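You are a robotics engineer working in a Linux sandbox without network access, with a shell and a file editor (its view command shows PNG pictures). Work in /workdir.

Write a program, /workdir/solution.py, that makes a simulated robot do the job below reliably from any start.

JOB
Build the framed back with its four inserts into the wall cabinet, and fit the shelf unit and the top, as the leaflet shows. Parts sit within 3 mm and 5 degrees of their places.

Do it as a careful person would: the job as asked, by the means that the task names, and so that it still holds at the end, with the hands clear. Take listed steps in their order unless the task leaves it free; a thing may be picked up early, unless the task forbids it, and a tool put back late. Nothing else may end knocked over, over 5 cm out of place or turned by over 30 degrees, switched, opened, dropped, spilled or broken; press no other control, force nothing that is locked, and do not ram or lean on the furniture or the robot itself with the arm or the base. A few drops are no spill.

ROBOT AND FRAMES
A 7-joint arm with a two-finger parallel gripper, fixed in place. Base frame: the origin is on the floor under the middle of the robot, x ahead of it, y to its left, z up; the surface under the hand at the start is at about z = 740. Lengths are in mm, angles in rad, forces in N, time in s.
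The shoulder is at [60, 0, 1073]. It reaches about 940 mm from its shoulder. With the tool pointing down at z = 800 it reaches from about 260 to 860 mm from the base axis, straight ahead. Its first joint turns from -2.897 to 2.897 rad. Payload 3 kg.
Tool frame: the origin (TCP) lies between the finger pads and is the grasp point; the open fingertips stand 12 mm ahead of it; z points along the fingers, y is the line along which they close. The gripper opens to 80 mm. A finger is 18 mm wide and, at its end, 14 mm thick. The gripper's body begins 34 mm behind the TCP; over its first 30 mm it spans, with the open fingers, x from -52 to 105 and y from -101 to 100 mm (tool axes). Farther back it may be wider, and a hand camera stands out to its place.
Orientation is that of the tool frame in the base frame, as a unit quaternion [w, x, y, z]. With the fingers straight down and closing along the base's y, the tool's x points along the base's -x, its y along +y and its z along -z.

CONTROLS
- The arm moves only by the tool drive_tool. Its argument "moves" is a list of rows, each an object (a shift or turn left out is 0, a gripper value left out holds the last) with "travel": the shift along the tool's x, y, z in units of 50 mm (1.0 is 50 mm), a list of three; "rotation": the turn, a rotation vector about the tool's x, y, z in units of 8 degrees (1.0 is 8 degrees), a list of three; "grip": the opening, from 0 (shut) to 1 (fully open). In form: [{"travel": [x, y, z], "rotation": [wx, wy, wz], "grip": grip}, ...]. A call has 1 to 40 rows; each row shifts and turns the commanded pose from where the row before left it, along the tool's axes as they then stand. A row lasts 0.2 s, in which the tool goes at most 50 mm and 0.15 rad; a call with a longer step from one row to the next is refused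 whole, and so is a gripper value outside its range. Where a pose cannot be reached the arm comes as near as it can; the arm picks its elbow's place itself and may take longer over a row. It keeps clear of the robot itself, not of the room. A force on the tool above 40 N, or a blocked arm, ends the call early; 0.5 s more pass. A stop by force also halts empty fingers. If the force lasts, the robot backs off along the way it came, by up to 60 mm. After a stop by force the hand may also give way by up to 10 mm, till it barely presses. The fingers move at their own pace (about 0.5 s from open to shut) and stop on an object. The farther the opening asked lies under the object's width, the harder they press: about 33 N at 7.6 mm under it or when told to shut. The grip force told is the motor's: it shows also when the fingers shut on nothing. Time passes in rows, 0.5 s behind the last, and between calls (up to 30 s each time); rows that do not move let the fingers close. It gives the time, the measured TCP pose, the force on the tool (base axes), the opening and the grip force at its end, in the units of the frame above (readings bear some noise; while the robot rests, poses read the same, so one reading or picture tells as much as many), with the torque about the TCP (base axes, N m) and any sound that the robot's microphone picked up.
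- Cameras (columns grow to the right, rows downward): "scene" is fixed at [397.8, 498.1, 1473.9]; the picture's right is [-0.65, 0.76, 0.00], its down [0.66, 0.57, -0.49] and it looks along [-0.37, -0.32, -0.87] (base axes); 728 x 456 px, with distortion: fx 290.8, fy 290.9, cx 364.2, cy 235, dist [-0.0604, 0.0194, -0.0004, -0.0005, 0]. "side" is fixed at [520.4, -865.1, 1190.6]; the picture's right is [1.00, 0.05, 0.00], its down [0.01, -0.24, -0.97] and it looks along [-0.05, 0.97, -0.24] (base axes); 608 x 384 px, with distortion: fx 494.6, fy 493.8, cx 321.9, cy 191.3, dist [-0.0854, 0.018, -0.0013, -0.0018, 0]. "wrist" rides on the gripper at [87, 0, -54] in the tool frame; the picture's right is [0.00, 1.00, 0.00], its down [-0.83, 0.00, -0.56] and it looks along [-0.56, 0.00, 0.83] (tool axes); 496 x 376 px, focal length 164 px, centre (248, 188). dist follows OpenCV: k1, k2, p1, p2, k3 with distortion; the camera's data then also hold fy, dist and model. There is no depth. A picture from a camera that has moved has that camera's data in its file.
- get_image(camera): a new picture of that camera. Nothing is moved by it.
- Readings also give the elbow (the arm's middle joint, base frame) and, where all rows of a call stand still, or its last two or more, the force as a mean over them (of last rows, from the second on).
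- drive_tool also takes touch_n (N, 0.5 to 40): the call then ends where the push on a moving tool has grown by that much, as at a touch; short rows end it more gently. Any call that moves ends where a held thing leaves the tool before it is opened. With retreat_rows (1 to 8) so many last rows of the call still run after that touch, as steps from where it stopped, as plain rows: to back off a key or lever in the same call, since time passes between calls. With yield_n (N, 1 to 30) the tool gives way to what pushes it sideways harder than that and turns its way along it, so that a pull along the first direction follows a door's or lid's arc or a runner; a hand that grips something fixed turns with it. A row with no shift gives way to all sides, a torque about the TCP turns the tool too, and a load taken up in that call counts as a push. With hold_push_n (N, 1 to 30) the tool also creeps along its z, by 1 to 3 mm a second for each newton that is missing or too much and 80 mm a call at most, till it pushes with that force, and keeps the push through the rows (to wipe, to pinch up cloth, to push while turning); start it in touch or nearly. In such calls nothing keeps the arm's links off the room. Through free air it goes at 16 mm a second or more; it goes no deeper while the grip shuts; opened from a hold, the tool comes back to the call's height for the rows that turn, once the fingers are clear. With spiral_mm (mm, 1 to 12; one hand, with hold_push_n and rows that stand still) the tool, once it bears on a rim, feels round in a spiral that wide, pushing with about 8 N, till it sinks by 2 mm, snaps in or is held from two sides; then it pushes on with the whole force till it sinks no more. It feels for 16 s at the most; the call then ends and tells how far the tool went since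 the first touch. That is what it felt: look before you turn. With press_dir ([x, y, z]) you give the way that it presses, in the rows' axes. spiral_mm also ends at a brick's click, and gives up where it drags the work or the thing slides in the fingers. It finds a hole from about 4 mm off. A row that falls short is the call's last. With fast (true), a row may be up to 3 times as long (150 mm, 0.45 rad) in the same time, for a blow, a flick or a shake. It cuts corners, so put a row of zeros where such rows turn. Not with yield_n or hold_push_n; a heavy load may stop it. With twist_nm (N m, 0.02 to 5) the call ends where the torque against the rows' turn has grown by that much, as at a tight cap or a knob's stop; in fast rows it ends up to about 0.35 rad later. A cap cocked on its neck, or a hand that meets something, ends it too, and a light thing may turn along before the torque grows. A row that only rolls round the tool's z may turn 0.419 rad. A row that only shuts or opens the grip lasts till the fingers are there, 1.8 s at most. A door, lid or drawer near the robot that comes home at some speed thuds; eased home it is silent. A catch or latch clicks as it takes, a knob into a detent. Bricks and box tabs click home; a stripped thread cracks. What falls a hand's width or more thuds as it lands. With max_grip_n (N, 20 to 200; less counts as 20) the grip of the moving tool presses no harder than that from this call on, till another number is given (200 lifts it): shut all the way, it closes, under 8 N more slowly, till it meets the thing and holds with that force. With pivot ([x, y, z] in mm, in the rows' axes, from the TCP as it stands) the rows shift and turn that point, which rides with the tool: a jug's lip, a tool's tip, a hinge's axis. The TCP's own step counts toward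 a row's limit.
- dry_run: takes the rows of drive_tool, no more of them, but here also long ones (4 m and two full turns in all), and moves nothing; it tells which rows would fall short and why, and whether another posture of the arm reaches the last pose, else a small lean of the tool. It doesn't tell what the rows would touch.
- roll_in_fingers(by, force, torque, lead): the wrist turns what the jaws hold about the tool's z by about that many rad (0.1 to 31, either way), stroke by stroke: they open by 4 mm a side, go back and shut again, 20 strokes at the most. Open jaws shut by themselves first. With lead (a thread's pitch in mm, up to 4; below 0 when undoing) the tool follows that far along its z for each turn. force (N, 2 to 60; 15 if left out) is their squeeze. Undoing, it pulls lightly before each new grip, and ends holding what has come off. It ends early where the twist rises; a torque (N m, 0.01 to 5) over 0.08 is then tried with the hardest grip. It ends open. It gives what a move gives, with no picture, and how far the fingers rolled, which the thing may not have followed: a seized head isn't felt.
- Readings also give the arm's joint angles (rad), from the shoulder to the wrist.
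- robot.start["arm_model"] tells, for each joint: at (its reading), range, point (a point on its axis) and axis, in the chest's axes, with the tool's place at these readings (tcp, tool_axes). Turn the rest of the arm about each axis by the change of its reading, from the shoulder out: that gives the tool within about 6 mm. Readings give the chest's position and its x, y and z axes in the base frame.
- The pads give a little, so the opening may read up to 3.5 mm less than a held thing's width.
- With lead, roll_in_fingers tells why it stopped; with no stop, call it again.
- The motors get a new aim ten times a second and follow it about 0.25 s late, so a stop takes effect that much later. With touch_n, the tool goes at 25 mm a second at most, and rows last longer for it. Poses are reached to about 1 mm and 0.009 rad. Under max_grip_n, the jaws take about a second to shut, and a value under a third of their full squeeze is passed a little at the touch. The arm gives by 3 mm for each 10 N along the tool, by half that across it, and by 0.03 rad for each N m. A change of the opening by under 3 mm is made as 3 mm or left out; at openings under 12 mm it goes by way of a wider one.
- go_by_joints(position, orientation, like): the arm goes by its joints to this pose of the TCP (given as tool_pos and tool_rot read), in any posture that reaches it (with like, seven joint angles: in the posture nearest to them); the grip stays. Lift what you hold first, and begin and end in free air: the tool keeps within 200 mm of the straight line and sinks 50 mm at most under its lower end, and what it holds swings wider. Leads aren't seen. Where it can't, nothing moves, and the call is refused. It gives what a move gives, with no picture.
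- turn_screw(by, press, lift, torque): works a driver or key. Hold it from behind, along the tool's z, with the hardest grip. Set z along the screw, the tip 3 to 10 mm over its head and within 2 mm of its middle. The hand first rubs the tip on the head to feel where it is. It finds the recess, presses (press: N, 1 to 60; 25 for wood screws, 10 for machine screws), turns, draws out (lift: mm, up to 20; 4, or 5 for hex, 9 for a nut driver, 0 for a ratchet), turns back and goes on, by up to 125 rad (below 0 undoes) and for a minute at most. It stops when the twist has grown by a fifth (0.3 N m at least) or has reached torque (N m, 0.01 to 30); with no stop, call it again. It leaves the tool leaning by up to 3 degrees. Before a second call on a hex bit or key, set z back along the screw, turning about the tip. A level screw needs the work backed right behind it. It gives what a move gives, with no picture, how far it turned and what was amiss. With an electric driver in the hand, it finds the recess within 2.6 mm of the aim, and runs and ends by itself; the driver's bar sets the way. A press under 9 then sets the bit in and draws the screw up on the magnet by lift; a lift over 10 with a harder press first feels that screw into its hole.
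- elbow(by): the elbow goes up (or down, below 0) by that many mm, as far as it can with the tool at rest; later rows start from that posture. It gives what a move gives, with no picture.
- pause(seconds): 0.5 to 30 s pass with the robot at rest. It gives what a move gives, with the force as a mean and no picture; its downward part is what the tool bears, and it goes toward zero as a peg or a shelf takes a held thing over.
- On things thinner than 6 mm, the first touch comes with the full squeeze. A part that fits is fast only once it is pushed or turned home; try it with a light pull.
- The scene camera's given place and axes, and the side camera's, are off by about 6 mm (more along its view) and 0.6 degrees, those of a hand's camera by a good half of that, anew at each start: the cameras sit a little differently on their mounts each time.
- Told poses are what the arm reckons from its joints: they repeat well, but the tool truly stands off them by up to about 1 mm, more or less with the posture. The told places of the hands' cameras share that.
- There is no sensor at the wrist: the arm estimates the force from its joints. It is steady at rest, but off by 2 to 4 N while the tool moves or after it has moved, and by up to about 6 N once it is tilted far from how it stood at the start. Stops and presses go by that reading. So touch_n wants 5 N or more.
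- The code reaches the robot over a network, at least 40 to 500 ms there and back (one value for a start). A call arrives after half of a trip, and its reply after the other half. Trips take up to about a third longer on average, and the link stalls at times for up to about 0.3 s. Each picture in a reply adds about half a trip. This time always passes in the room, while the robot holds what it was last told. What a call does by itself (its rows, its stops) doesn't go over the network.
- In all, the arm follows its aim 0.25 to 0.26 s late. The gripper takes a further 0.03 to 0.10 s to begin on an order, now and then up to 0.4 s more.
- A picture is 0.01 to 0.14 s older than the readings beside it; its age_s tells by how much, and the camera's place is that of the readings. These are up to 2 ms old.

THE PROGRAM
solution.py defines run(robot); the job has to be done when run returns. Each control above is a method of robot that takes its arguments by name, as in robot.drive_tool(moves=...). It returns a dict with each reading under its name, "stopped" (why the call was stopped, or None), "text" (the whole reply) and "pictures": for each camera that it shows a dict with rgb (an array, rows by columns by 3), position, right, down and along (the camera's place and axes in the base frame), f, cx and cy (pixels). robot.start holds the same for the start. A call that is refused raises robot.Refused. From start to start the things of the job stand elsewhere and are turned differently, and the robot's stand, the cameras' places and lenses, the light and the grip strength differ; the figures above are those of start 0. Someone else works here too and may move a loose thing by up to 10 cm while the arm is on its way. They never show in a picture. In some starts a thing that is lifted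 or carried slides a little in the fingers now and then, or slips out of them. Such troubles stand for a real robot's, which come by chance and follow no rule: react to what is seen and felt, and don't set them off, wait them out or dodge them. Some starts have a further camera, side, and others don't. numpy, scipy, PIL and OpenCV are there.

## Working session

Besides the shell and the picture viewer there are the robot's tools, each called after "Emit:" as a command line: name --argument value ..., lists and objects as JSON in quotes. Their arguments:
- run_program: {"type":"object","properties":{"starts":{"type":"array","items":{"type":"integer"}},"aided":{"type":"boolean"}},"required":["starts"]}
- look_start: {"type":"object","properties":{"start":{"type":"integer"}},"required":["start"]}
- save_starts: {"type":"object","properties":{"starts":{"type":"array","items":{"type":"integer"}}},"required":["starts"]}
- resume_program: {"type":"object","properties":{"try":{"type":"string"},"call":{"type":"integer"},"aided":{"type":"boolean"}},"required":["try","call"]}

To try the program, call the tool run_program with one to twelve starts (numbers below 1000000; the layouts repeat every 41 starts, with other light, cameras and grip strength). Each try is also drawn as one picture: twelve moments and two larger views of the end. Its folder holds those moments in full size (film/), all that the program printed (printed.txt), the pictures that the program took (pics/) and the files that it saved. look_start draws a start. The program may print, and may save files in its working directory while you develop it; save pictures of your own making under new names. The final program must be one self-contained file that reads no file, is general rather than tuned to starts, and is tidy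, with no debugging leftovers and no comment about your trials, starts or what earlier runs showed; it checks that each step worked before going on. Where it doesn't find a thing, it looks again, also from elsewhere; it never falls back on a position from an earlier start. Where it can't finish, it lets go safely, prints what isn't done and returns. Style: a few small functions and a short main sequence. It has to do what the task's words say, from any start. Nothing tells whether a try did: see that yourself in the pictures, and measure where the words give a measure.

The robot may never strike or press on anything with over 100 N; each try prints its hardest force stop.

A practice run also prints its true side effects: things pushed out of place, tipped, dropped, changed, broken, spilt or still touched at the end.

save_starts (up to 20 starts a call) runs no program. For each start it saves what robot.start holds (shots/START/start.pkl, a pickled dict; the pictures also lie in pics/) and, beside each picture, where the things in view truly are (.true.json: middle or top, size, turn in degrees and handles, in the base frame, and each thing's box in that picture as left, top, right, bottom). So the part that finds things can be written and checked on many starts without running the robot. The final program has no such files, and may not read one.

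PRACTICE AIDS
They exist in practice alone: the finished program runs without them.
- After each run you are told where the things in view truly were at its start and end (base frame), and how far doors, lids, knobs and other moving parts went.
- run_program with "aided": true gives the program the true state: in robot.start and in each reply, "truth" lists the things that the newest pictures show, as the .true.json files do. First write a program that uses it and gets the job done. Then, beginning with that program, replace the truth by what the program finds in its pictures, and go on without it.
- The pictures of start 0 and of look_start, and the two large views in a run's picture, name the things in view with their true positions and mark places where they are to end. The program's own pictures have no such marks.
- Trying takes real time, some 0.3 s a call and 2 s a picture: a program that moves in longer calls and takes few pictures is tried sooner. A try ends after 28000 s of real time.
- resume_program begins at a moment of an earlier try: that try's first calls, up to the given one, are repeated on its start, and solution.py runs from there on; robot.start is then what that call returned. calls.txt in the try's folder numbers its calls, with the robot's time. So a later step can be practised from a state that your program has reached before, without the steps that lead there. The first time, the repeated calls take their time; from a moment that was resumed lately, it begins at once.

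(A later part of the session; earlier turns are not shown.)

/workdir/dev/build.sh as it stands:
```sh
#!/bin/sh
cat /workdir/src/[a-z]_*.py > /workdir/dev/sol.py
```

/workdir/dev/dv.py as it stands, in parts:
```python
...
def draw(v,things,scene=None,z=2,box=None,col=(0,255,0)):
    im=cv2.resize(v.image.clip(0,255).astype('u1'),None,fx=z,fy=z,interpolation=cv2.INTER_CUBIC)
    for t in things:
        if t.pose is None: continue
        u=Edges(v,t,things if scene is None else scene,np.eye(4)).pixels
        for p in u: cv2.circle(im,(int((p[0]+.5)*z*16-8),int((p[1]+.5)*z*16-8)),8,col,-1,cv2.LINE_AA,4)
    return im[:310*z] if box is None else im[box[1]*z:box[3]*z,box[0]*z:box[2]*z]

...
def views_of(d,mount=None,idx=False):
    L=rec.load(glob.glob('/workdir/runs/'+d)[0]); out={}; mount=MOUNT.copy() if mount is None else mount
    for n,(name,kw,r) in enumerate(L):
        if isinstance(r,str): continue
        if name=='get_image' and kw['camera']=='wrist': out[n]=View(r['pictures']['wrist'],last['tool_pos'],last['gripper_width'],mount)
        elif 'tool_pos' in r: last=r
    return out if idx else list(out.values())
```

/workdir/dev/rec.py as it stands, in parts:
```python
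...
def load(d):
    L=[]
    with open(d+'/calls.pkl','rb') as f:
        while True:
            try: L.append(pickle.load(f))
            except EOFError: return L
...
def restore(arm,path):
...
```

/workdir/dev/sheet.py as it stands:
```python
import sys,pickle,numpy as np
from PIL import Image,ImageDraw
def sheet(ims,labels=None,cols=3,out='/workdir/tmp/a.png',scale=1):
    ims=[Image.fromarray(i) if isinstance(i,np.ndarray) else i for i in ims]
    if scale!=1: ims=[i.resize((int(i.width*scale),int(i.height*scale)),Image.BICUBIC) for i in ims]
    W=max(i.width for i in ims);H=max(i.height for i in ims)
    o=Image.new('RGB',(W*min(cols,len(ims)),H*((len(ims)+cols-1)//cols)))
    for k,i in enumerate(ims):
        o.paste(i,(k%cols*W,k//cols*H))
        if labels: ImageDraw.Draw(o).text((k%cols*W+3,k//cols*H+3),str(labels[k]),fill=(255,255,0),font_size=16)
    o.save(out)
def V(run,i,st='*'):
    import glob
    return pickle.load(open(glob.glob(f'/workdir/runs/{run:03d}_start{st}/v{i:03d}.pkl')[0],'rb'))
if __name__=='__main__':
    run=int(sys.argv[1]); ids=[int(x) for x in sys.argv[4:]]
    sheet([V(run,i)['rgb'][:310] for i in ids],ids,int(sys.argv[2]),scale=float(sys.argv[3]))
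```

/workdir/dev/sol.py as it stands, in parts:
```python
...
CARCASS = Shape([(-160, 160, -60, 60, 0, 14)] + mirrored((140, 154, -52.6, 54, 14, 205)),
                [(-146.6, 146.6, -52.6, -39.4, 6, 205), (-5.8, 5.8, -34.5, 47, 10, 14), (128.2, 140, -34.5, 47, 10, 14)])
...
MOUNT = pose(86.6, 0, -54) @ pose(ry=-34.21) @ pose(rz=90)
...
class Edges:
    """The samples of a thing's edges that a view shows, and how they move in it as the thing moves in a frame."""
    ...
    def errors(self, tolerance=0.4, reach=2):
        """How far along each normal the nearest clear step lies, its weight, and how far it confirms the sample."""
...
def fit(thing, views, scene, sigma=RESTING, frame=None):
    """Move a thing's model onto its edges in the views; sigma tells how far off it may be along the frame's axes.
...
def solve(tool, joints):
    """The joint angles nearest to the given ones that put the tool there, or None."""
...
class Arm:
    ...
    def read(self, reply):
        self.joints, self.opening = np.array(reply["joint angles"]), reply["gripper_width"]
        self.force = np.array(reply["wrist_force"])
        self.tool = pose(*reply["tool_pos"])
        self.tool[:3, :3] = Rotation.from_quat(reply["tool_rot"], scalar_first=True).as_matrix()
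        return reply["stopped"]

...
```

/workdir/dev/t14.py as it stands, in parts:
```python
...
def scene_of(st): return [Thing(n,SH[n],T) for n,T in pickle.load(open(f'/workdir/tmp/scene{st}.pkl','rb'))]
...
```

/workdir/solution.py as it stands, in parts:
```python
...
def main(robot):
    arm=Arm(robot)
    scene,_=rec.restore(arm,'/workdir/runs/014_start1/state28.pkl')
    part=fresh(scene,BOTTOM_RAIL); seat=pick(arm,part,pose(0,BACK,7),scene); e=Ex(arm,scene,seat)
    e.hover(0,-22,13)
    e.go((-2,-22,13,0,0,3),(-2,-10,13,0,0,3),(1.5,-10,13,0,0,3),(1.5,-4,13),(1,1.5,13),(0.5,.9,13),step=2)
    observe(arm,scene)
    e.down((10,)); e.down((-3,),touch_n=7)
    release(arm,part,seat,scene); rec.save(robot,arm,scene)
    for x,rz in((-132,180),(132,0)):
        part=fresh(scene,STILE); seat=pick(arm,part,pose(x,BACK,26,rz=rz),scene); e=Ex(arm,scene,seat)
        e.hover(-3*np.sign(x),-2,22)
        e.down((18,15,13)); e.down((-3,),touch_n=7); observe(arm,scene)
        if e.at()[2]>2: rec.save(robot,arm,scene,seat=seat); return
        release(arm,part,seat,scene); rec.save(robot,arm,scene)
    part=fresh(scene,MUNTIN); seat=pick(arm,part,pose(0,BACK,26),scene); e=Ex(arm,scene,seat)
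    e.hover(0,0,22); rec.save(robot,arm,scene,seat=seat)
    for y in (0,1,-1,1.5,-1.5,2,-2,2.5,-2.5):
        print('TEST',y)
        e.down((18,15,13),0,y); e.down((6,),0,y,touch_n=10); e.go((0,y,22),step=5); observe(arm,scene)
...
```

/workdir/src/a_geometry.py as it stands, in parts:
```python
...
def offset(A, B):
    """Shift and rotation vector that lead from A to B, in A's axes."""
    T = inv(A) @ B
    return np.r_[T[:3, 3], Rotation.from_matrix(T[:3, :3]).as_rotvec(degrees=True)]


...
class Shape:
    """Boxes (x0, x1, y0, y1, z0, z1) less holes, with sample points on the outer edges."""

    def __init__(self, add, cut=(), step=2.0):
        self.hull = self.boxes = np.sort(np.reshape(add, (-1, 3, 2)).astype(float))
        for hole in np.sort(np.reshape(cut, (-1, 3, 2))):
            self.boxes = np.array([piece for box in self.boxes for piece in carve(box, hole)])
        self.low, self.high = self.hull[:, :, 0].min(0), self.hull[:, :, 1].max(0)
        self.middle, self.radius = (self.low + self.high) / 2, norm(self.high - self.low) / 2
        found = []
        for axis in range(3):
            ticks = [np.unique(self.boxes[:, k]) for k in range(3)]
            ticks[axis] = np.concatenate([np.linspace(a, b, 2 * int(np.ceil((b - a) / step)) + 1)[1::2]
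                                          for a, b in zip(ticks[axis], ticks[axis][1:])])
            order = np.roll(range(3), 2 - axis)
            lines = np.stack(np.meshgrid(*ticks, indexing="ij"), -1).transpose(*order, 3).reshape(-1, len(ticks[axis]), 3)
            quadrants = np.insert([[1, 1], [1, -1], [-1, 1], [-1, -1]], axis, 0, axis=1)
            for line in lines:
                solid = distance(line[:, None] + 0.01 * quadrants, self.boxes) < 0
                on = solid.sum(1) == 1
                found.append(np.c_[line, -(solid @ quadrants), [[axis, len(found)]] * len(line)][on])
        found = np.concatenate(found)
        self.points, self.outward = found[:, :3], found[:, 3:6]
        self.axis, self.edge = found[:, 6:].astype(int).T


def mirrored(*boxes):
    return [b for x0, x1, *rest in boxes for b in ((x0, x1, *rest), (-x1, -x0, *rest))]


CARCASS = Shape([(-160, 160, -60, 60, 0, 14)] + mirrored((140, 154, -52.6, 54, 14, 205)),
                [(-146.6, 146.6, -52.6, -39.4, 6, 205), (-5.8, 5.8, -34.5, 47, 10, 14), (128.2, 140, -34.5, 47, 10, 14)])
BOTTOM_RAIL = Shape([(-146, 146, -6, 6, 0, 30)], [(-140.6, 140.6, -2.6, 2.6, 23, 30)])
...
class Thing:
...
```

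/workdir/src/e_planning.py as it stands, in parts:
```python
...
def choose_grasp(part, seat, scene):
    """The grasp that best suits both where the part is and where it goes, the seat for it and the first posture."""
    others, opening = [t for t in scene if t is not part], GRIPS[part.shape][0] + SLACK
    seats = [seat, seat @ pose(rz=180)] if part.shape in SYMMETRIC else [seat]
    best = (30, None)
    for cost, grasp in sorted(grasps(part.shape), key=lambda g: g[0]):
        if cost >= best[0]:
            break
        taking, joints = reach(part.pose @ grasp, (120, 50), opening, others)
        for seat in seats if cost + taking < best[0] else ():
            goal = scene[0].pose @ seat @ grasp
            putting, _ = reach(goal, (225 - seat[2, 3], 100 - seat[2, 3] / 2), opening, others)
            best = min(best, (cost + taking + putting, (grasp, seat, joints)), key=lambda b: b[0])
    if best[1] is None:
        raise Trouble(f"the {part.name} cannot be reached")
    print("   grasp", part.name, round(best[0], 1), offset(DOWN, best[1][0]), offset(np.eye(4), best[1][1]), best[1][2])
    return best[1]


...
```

View /workdir/tmp/a.png

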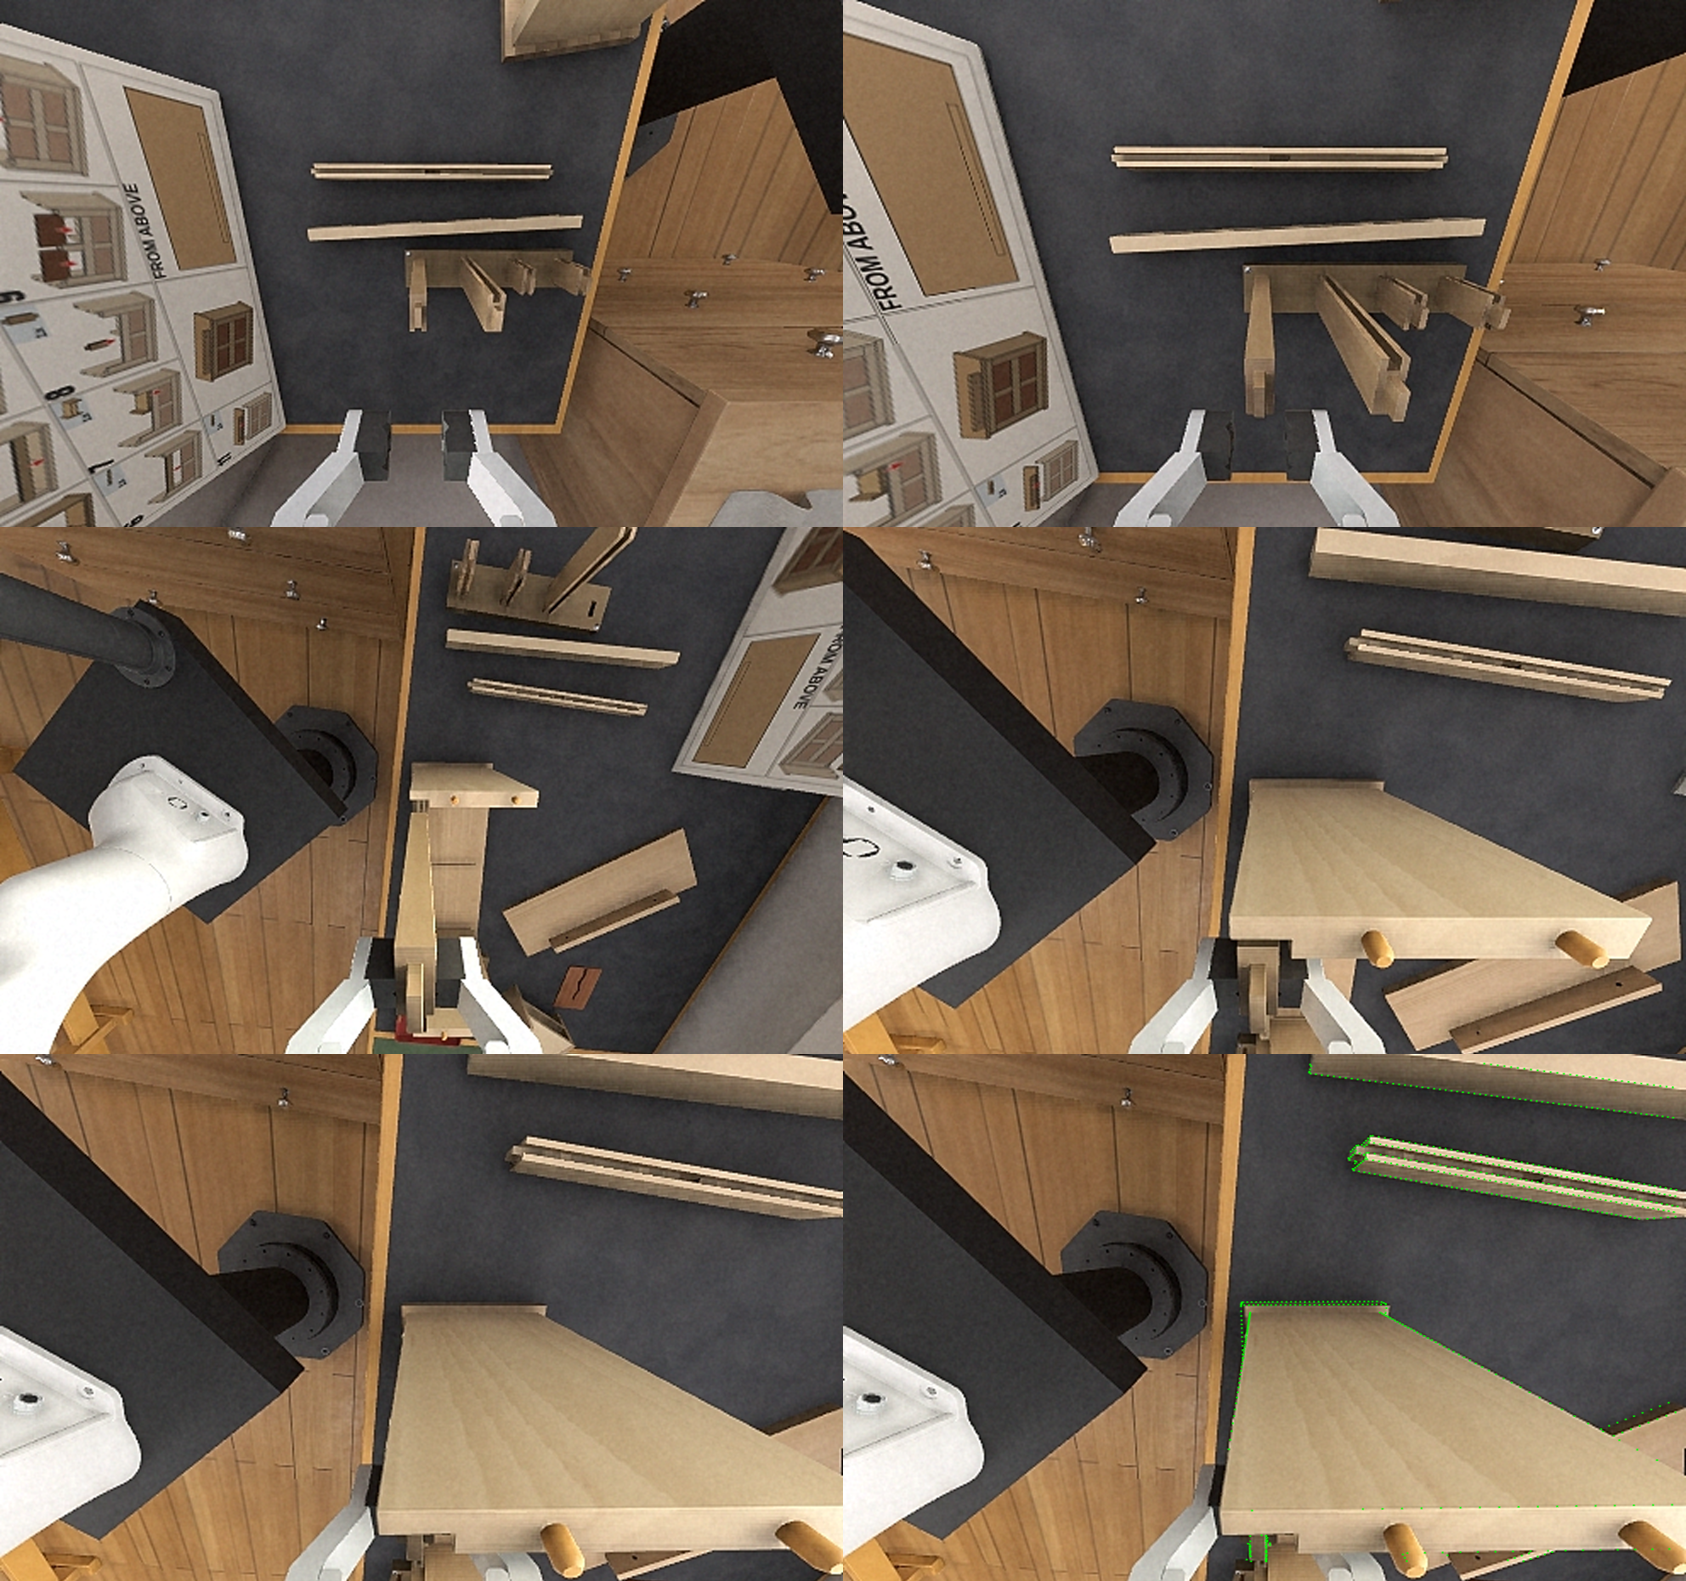

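```bash
cd /workdir/dev && cat > dims.py <<'E'
from dv import *
def dims(shape,items,sym=(0,),anchor=(),sig=(1,1,1,.15,.15,.15)):
    """items: (view, pose, screens). Joint least squares on the planes of the shape."""
    keys={}; blocks=[]
    for v,P,screens in items:
        t=Thing('t',shape,P)
        if fit(t,[v],screens,sig)<.5: continue
        e=Edges(v,t,screens,t.pose); err,w,_=e.errors(.8)
        rows=[]
        for ed,J in zip(e.edge,e.jacobian):
            k=np.flatnonzero(shape.edge==ed)[0]; p=shape.points[k]; r={}
            for a in range(3):
                if a!=shape.axis[k]:
                    s=np.sign(p[a]) if a in sym else 1
                    r[keys.setdefault(('xyz'[a],round(float(p[a]*s),1)),len(keys))]=J[a]*s
            rows.append(r)
        blocks.append((rows,e.jacobian,err,w,offset(t.pose,P)))
    n=len(keys); H=np.eye(n)/3**2; g=np.zeros(n)
    for k in anchor:
        if k in keys: H[keys[k],keys[k]]+=1e6
    for rows,J,err,w,o in blocks:
        A=np.zeros((len(rows),n))
        for i,r in enumerate(rows):
            for k,x in r.items(): A[i,k]=x
        C=np.linalg.inv(J.T*w@J+np.diag(1/np.square(sig))); B=A.T*w@J
        H+=A.T*w@A-B@C@B.T; g+=A.T@(w*err)-B@C@(J.T@(w*err)+o/np.square(sig))
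    x=np.linalg.solve(H,g); sd=np.sqrt(np.diag(np.linalg.inv(H)))
    print(len(blocks),'views:',' '.join('%s%g→%.2f±%.2f'%(*k,k[1]+x[i],sd[i]) for k,i in sorted(keys.items())))
if __name__=='__main__':
    from t7 import load
    from t14 import scene_of
    for group in (range(0,12),range(12,24),range(24,40)):
        items=[]
        for st in group:
            L=load(st)
            if L: sc=scene_of(st); items+=[(v,L[1],sc[1:]) for v in L[0]]
        dims(CARCASS,items,anchor=[('z',14.0),('y',60.0)])
    class A: pass
    a=A(); a.mount=MOUNT.copy(); scene,_=rec.restore(a,'/workdir/runs/018_start1/state29.pkl')
    dims(CARCASS,[(v,scene[0].pose,scene[1:]) for v in views_of('018_start1',a.mount)[4:]],anchor=[('z',14.0),('y',60.0)])
E
python dims.py
```

```text
107 views: x5.8→5.96±0.03 x128.2→127.85±0.06 x140→140.14±0.05 x146.6→146.63±0.06 x154→154.36±0.05 x160→160.27±0.08 y-60→-60.53±0.05 y-52.6→-53.05±0.04 y-39.4→-39.61±0.04 y-34.5→-34.99±0.09 y47→46.80±0.07 y54→53.94±0.04 y60→60.00±0.00 z0→1.76±0.16 z14→14.00±0.00 z205→204.85±0.07
97 views: x5.8→5.99±0.03 x128.2→127.95±0.07 x140→140.16±0.05 x146.6→146.67±0.06 x154→154.40±0.05 x160→160.36±0.08 y-60→-60.61±0.05 y-52.6→-53.12±0.05 y-39.4→-39.66±0.04 y-34.5→-35.06±0.09 y47→46.71±0.07 y54→53.92±0.04 y60→60.00±0.00 z0→1.70±0.16 z14→14.00±0.00 z205→204.73±0.07
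117 views: x5.8→6.03±0.02 x128.2→127.89±0.06 x140→140.14±0.04 x146.6→146.64±0.05 x154→154.29±0.05 x160→160.30±0.07 y-60→-60.49±0.04 y-52.6→-53.10±0.04 y-39.4→-39.59±0.04 y-34.5→-35.02±0.09 y47→46.79±0.06 y54→53.93±0.04 y60→60.00±0.00 z0→1.38±0.13 z14→14.00±0.00 z205→204.85±0.06
6 views: x5.8→5.85±0.06 x128.2→128.53±0.26 x140→140.79±0.25 x146.6→147.30±0.29 x154→154.52±0.27 x160→160.31±0.30 y-60→-60.52±0.23 y-52.6→-53.33±0.29 y-39.4→-39.80±0.22 y-34.5→-34.85±0.23 y47→46.85±0.13 y54→54.10±0.24 y60→60.00±0.00 z0→0.77±0.56 z14→14.00±0.00 z205→205.42±0.56
```

```bash
cd /workdir && head -3 runs/018_start1/calls.txt; tail -2 runs/018_start1/calls.txt; cd src && python - <<'E'
s=open('a_geometry.py').read()
s=s.replace('''    """Boxes (x0, x1, y0, y1, z0, z1) less holes, with sample points on the outer edges."""

    def __init__(self, add, cut=(), step=2.0):''','''    """Boxes (x0, x1, y0, y1, z0, z1) less holes, with sample points on the outer edges; round pins have none."""

    def __init__(self, add, cut=(), pins=(), step=2.0):''')
s=s.replace('''        self.axis, self.edge = found[:, 6:].astype(int).T
''','''        self.axis, self.edge = found[:, 6:].astype(int).T
        self.boxes = np.r_[self.boxes, np.sort(np.reshape(pins, (-1, 3, 2)))]
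''')
s=s.replace('''                [(-146.6, 146.6, -52.6, -39.4, 6, 205), (-5.8, 5.8, -34.5, 47, 10, 14), (128.2, 140, -34.5, 47, 10, 14)])''','''                [(-146.6, 146.6, -52.6, -39.4, 7, 205), (-5.8, 5.8, -34.7, 47, 10, 14), (128.2, 140, -34.7, 47, 10, 14)],
                mirrored((144, 150, -21, -15, 205, 213), (144, 150, 29, 35, 205, 213)))''')
open('a_geometry.py','w').write(s)
s=open('e_planning.py').read()
s=s.replace('''            goal = scene[0].pose @ seat @ grasp
''','''            if (seat @ grasp)[0, 0] * seat[0, 3] > 1:       # a side wall would stand between camera and part
                continue
            goal = scene[0].pose @ seat @ grasp
''')
open('e_planning.py','w').write(s)
E
cd ../dev; sh build.sh; cd ..; python - <<'E'
s=open('solution.py').read()
a=s.index("    scene,_=rec.restore"); b=s.index("    for x,rz in")
s=s[:a]+"    scene,_=rec.restore(arm,'/workdir/runs/018_start1/state29.pkl')\n"+s[b:]
open('solution.py','w').write(s)
E
cat > dev/show.sh <<'E'
#!/bin/sh
cat /workdir/runs/$1/log.txt | grep -v '#.*w=[0-9.]* $' | grep -v '#.*picture' | sed 's/p=\[[^]]*\]//; s/ T=\[[^]]*\]//; s/  */ /g; s/the force on the tool changed.*/touch/'
E
chmod +x dev/show.sh
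```

```text
1 0.8 s drive_tool
2 2.7 s go_by_joints
3 3.8 s pause
80 107.4 s pause
81 107.5 s get_image
```

Emit:
resume_program --try "018_start1" --call 57

```text
start 1: the program ran to its end; ended at 231 s after 140 calls; force stops 0; side effects: wc muntin1 is still touched; picture: runs/019_start1/film.png
truly, at the start (base frame, mm): wall cabinet carcass middle [329.0, 315.0, 847.0], turned -38.0 degrees; long rail middle [286.0, 548.0, 755.0], turned 48.0 degrees; long rail middle [172.0, 603.0, 755.0], turned 48.0 degrees; tenoned rail middle [219.0, 574.0, 754.0], turned 45.0 degrees; long stile middle [119.0, 617.0, 828.0], turned 135.0 degrees; short muntin middle [42.0, 540.0, 785.0], turned -45.0 degrees; long stile middle [157.0, 655.0, 828.0], turned -45.0 degrees; short muntin middle [81.0, 578.0, 785.0], turned -45.0 degrees; cherry insert middle [588.0, 204.0, 777.0], turned -45.0 degrees; cherry insert middle [553.0, 168.0, 777.0], turned -45.0 degrees; cherry insert middle [518.0, 133.0, 777.0], turned -45.0 degrees; cherry insert middle [482.0, 98.0, 777.0], turned -45.0 degrees; shelf unit middle [733.0, 236.0, 788.0], turned 13.0 degrees; cabinet top board middle [554.0, 486.0, 759.0], turned 83.0 degrees
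truly, at the end (base frame, mm): wall cabinet carcass middle [330.0, 315.0, 847.0], turned -37.0 degrees; long rail middle [301.0, 276.0, 763.0], turned 143.0 degrees; long rail middle [172.0, 603.0, 755.0], turned 48.0 degrees; tenoned rail middle [219.0, 574.0, 754.0], turned 45.0 degrees; long stile middle [390.0, 175.0, 846.0], turned -37.0 degrees; short muntin middle [42.0, 540.0, 785.0], turned -45.0 degrees; long stile middle [180.0, 335.0, 846.0], turned 143.0 degrees; short muntin middle [301.0, 275.0, 829.0], turned -37.0 degrees; cherry insert middle [588.0, 204.0, 777.0], turned -45.0 degrees; cherry insert middle [553.0, 168.0, 777.0], turned -45.0 degrees; cherry insert middle [518.0, 133.0, 777.0], turned -45.0 degrees; cherry insert middle [482.0, 98.0, 777.0], turned -45.0 degrees; shelf unit middle [733.0, 236.0, 788.0], turned 13.0 degrees; cabinet top board middle [554.0, 486.0, 759.0], turned 83.0 degrees; scrap tray middle [635.0, 48.0, 751.0], turned -45.0 degrees
real 204 s, waiting 198 s, 140 calls
```

```bash
cd /workdir && dev/show.sh 019_start1
```

```text
 grasp stile 6.6 [ 7. 0. -146. 0. -12. 0.] [-132. -46. 26. 0. 0. 180.] [ 2.17 0.7 -0.93 1.5 0.38 1.32 2. ]
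 travel 37 37 2
 far fit 0.8240987215962223 [ 0.27 0.11 0.06 -0.01 0. 0.19]
 near fit 0.8748451067380699 [-0.01 0.32 0.32 0.09 -0.05 0.09]
 approach 0 [-0.38 -0.2 0.9 0.02 -0.07 -0.19]
 gripped 11.9 [ 0.16 0.09 0.07 0.02 -0.07 -0.19]
 travel 18 19 2
 hand fit 0.90 [ 0.2 -0.04 -0.35 -0.09 -1.29 0.09]
 carcass fit 0.82 [-0.34 0.45 0.19 -0. 0. 0.13]
 bottom rail 0.79 [-0.61 -0.79 -0.83 -0.19 -0.15 -0.04]
 hand fit 0.94 [ 0.05 -0.02 -0.02 0.05 0.93 0.02]
 carcass fit 0.92 [ 0.65 -0.05 0.29 0. 0. 0.21]
 bottom rail 0.96 [-0.61 -0.53 -0.84 -0.19 -0.15 -0.13]
 approach 18 [ 0.27 1.1 -0.09 0.26 -0.03 0.26]
 approach 15 [ 0.27 0.23 0.03 0.3 -0.13 0.27]
 approach 13 [ 0.14 -0.75 0.03 0.3 -0.13 0.27]
 #23 drive t=112.0 F=[0.1, -0.3, 0.6] w=11.9 stopped in row 3: touch
 approach -3 [ 0.35 -0.21 2.53 0.3 -0.13 0.27]
 hand fit 0.95 [-0.06 -0.03 -0.02 0.04 -0.38 0.18]
 carcass fit 0.95 [-0.89 -0.06 -0.01 0. -0. -0.33]
 bottom rail 0.95 [-0.61 -0.38 -0.96 -0.2 -0.16 -0.06]
 carcass fit 0.90 [ 0.06 -0.14 0.06 -0. -0. -0.03]
 bottom rail 0.89 [-0.61 -0.28 -0.95 -0.2 -0.16 -0.04]
 stile 0.87 [ 1.73 -0.83 -0.43 -0.14 -0.27 0.81]
== state 30
 grasp stile 3.8 [ 7. 0. -146. 0. -12. 0.] [132. -46. 26. 0. 0. 0.] [ 1.35 0.2 0.08 2.01 0.21 0.82 -1.06]
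 travel 34 37 1
 far fit 0.9043600285749789 [ 0.4 0.09 0.08 0.04 0. -0.13]
 near fit 0.9155939369695327 [-0.26 -0.21 0.08 -0.02 0.04 -0.15]
 approach 0 [-0.72 -0.14 0.07 0.14 -0.06 0.11]
 gripped 11.9 [-0.76 -0.14 -0.12 0.14 -0.06 0.11]
 travel 18 21 1
 hand fit 0.90 [ 0.28 -0.22 0.61 -0.2 -0.09 0.17]
 carcass fit 0.79 [-0.25 0.02 -0.13 0. -0. -0.16]
 bottom rail 0.76 [-0.59 -0.36 -0.95 -0.2 -0.16 -0.03]
 stile 0.00 [ 1.73 -0.83 -0.43 -0.14 -0.27 0.81]
 hand fit 0.90 [ 0.33 0.04 0.49 0.05 -0.93 0.1 ]
 carcass fit 0.95 [ 1. 0.13 -0.04 -0. -0. 0.13]
 bottom rail 0.93 [-0.59 -0.19 -0.97 -0.2 -0.15 0.02]
 stile 0.00 [ 1.73 -0.83 -0.43 -0.14 -0.27 0.81]
 approach 18 [-1.62 0.1 0.73 0.12 0.59 -0.14]
 approach 15 [-0.27 -0.11 -0.45 0.19 0.37 -0.13]
 approach 13 [ 0.4 0.29 0.67 0.23 0.26 -0.13]
 #51 drive t=143.5 F=[-0.3, 0.4, 1.5] w=11.9 stopped in row 3: touch
 approach -3 [ 0.48 0.64 4.58 0.16 0.12 -0.14]
 hand fit 0.92 [-0.28 0.02 -0.45 -0.17 0.6 0.16]
 carcass fit 0.94 [-0.34 -0.09 0.13 0. 0. -0.04]
 bottom rail 0.95 [-0.59 -0.27 -0.98 -0.2 -0.15 0.04]
 stile 0.00 [ 1.73 -0.83 -0.43 -0.14 -0.27 0.81]
 carcass fit 0.88 [ 0.02 0.06 -0.06 -0. 0. -0.06]
 bottom rail 0.93 [-0.59 -0.56 -0.99 -0.19 -0.15 0.06]
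 stile 0.00 [ 1.73 -0.83 -0.43 -0.14 -0.27 0.81]
 stile 0.91 [ 2.19 -0.18 1.08 -0.06 -0.47 0.01]
== state 58
 grasp muntin 1.0 [ -0. 0. -60. 18.82 0. -179.01] [ 0. -46. 26. 0. 0. 0.] [ 1.63 0.34 -0.07 1.97 -0.15 0.98 -0.69]
 travel 35 38 2
 far fit 0.7810791214534926 [-0.03 0.06 0.07 0.01 -0. 0.02]
 near fit 0.8397257478782946 [-0.21 0.19 0.14 0.09 -0.04 0.24]
 approach 0 [ 0.16 0.48 0.06 0.18 -0.01 -0.09]
 gripped 11.9 [ 0.16 0.48 0.06 0.18 -0.01 -0.09]
 travel 37 40 2
 hand fit 0.83 [ 0.14 -0.45 -0.46 -0.17 -0.01 -0.08]
 carcass fit 0.88 [ 0.07 0. -0.39 -0. -0. 0.16]
 bottom rail 0.85 [-0.59 -0.45 -1.03 -0.2 -0.15 0.08]
 stile 0.00 [ 1.73 -0.83 -0.43 -0.14 -0.27 0.81]
 stile 0.78 [ 1.52 -0.23 0.77 0.07 -0.54 -0.04]
 hand fit 0.87 [ 0.9 0.02 -0.32 0.12 -0.29 -0.02]
 carcass fit 0.97 [ 0.01 0.07 0.08 0. -0. 0. ]
 bottom rail 0.96 [-0.59 -0.37 -1.1 -0.2 -0.14 0.08]
 stile 0.35 [ 1.73 -1.13 -0.42 -0.16 -0.27 0.81]
 stile 0.91 [ 1.32 -0.16 0.78 0.02 -0.52 -0.04]
== state 77
TEST 0
 approach 18 [-0.23 -0.03 0.18 0.04 -0.07 -0.04]
 approach 15 [-0.59 0.34 0.68 0.15 -0.03 -0.03]
 approach 13 [ 0.61 0.26 -0.02 0.15 -0.03 -0.03]
 approach 6 [-0.41 -0.29 0.78 0.04 -0.07 -0.04]
 want (0, 0, 22) is [-0.2 -0.26 21.88 0.04 -0.07 -0.04] F [-0.83 -0.89 -0.8 ]
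 hand fit 0.85 [ 0.27 0.05 -0.19 0.16 -0.17 0. ]
 carcass fit 0.96 [ 0.07 -0.11 0.18 0. -0. 0.01]
 bottom rail 0.96 [-0.59 -0.32 -1.09 -0.2 -0.14 0.09]
 stile 0.27 [ 1.69 -1.54 -0.37 -0.2 -0.27 0.8 ]
 stile 0.89 [ 1.19 -0.09 0.77 0.06 -0.51 -0.04]
TEST 1
 approach 18 [-0.04 -0.31 0.16 -0.14 -0.23 0.07]
 approach 15 [-0.2 -0.02 0.26 -0.01 -0.2 -0.06]
 approach 13 [ 0.95 -0.52 0.16 -0.01 -0.2 -0.06]
 approach 6 [-0.12 0.04 -0.04 -0.28 -0.16 0.06]
 want (0, 1, 22) is [ 0.01 1.01 21.66 -0.01 -0.2 -0.06] F [-1.15 -1.13 0.5 ]
 hand fit 0.86 [ 0.47 0.03 -0.13 0.07 0.43 -0.03]
 carcass fit 0.96 [-0.04 0.2 -0.29 0. 0. 0.01]
 bottom rail 0.96 [-0.59 0.36 -1.08 -0.22 -0.14 0.12]
 stile 0.00 [ 1.34 -3.09 -0.52 -0.36 -0.19 0.81]
 stile 0.89 [ 0.95 0.74 0.74 0.13 -0.49 -0.05]
TEST -1
 approach 18 [-0.27 0.07 -0.06 -0.08 0.22 -0.11]
 approach 15 [-0.53 0.24 0.34 -0.08 0.22 -0.11]
 approach 13 [ 0.59 0.1 0.14 -0.08 0.22 -0.11]
 approach 6 [ 0.38 -0.22 -0.16 -0.2 0.19 0.02]
 want (0, -1, 22) is [-0.49 -1.49 22.04 -0.08 0.22 -0.11] F [ 0.35 0.53 -1.5 ]
 hand fit 0.85 [-0.48 -0.01 0.12 0.08 -0.54 -0. ]
 carcass fit 0.80 [-0.01 -0.03 0.37 0. -0. -0.02]
 bottom rail 0.53 [-0.59 -1.15 -1.18 -0.18 -0.13 -0.03]
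 stile 0.07 [ 1.34 -2.98 -0.52 -0.35 -0.19 0.81]
 stile 0.40 [ 0.92 1.13 0.72 0.19 -0.48 -0.06]
TEST 1.5
 approach 18 [-0.25 -0.56 -0.52 -0.22 0.16 0.03]
 approach 15 [-0.16 0.14 0.28 -0.22 0.16 0.03]
 approach 13 [ 0. -0.24 -0.22 -0.22 0.16 0.03]
 approach 6 [ 0.07 0.83 0.78 0.05 0.13 -0.06]
 want (0, 1.5, 22) is [-0.93 1.7 21.58 -0.11 0.19 0.04] F [-0.67 -0.77 -0.4 ]
 hand fit 0.85 [ 0.05 0.03 -0.02 -0.13 0.01 -0.05]
 carcass fit 0.91 [ 0.07 -0.15 -0.2 0. 0. 0. ]
 bottom rail 0.60 [-0.59 -1.25 -1.22 -0.18 -0.13 0.02]
 stile 0.40 [ 1.34 -3.73 -0.52 -0.42 -0.19 0.8 ]
 stile 0.48 [ 0.76 2.13 0.73 0.21 -0.48 -0.08]
TEST -1.5
 approach 18 [-0.09 -0.01 -0.05 0.03 0.21 0.01]
 approach 15 [-0.07 -0.37 -0.05 0.03 0.21 0.01]
 approach 13 [-0.03 -0.09 -0.15 0.03 0.21 0.01]
 #109 drive t=203.2 F=[-1.7, -0.7, 0.7] w=11.9 stopped in row 2: touch
 approach 6 [-0.3 0.59 5.65 0.03 0.21 0.01]
 want (0, -1.5, 22) is [ 0.23 -2.53 22.14 -0.14 -0.34 -0.01] F [-1.59 -0.72 -0.2 ]
 hand fit 0.82 [ 0.37 -0.03 0.09 0.02 -0.43 -0. ]
 carcass fit 0.88 [ 0.02 0.14 -0.14 -0. 0. 0.02]
 bottom rail 0.47 [-0.59 -1.71 -1.23 -0.17 -0.13 -0.02]
 stile 0.06 [ 1.34 -3.83 -0.52 -0.42 -0.19 0.8 ]
 stile 0.47 [ 0.91 0.67 0.74 0.23 -0.48 -0.05]
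TEST 2
 approach 18 [ 0.56 -0.08 0.1 0.01 -0.22 -0.01]
 approach 15 [ 0.48 -0.14 -0.3 0.01 -0.22 -0.01]
 approach 13 [-0.06 0.08 0.3 0.01 -0.22 -0.01]
 approach 6 [-0.04 0.96 0.3 0.17 -0.29 -0.11]
 want (0, 2, 22) is [ 0.51 2.24 22.2 -0.1 -0.26 -0.02] F [-1.67 -0.78 -0.4 ]
 hand fit 0.84 [ 0.01 0.03 -0.14 0. 0.92 -0.05]
 carcass fit 0.92 [ 0.23 -0.01 0.16 -0. 0. -0.03]
 bottom rail 0.63 [-0.59 -1.05 -1.23 -0.18 -0.13 -0.06]
 stile 0.25 [ 1.35 -4.32 -0.51 -0.46 -0.19 0.79]
 stile 0.48 [ 0.76 2.31 0.75 0.26 -0.47 -0.08]
TEST -2
 approach 18 [-0.12 -0.19 0.3 -0.19 -0.1 -0.09]
 approach 15 [-0.3 0.05 0.3 -0.19 -0.1 -0.09]
 approach 13 [ 0.64 -0.36 0.3 -0.19 -0.1 -0.09]
 #123 drive t=215.8 F=[-1.5, -0.7, 3.2] w=11.9 stopped in row 2: touch
 approach 6 [ 0.3 0.37 5.5 -0.2 -0.1 0.05]
 want (0, -2, 22) is [ 0.21 -2.73 21.9 0.21 -0.21 -0.05] F [ 0.21 -1.1 -0.5 ]
 hand fit 0.83 [ 0.2 -0.05 -0.02 -0.04 -1. 0.02]
 carcass fit 0.86 [-0.22 0.21 -0.18 0. 0. 0.01]
 bottom rail 0.45 [-0.51 -1.82 -1.22 -0.16 -0.14 -0.08]
 stile 0.05 [ 1.35 -4.35 -0.51 -0.47 -0.19 0.79]
 stile 0.34 [ 1.29 0.95 0.79 0.19 -0.5 -0.06]
TEST 2.5
 approach 18 [ 0.01 -0.8 -0.58 0.02 -0.19 -0.02]
 approach 15 [-0. -0. -0.18 -0.05 -0.34 -0.02]
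 approach 13 [ 0.22 0.04 -0.58 -0.05 -0.34 -0.02]
 approach 6 [-0.04 0.22 0.22 -0.05 -0.34 -0.02]
 want (0, 2.5, 22) is [ 0.34 1.87 21.32 -0.05 -0.34 -0.02] F [-0.12 -1.98 -0.9 ]
 hand fit 0.82 [-0.15 0.02 0.09 0.03 0. -0.04]
 carcass fit 0.91 [ 0.15 -0.06 0.06 -0. -0. -0. ]
 bottom rail 0.62 [-0.51 -1.28 -1.25 -0.18 -0.14 0.08]
 stile 0.34 [ 1.35 -4.28 -0.51 -0.46 -0.19 0.79]
 stile 0.50 [ 1.19 2.19 0.81 0.28 -0.49 -0.08]
TEST -2.5
 approach 18 [-0.03 -0.3 -0.13 0. -0.19 -0.05]
 approach 15 [-0.12 -0.06 -0.23 -0.07 -0.34 -0.06]
 approach 13 [-0.24 0.1 -0.53 -0.07 -0.34 -0.06]
 #137 drive t=228.8 F=[-1.8, -0.7, 1.6] w=11.9 stopped in row 2: touch
 approach 6 [-0.19 0.82 5.57 -0.11 -0.23 -0.06]
 want (0, -2.5, 22) is [-0.35 -3.57 21.99 0.07 0.32 -0.01] F [-0.09 -2.34 -1.4 ]
 hand fit 0.84 [-0.02 -0.02 0.02 -0.04 0. 0.02]
 carcass fit 0.85 [-0.2 -0.17 -0.18 0. -0. -0.03]
 bottom rail 0.49 [-0.51 -1.77 -1.26 -0.17 -0.14 0.01]
 stile 0.33 [ 1.35 -4.25 -0.51 -0.46 -0.19 0.79]
 stile 0.42 [ 1.4 0.45 0.78 0.29 -0.49 -0.04]
real 204 s, waiting 198 s, 140 calls
```

```bash
cd /workdir/dev && python - <<'E'
from dv import *
from PIL import Image
vs=views_of('019_start1')
print(len(vs))
ims=[draw(vs[i],[],z=2) for i in (3,9,15,17,18)]+[Image.open(sorted(glob.glob('/workdir/runs/019_start1/film/*'))[-1])]
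print(ims[-1].size); ims[-1].thumbnail((992,620))
sheet(ims,cols=2,scale=.85)
E
```

```text
25
(640, 400)
```

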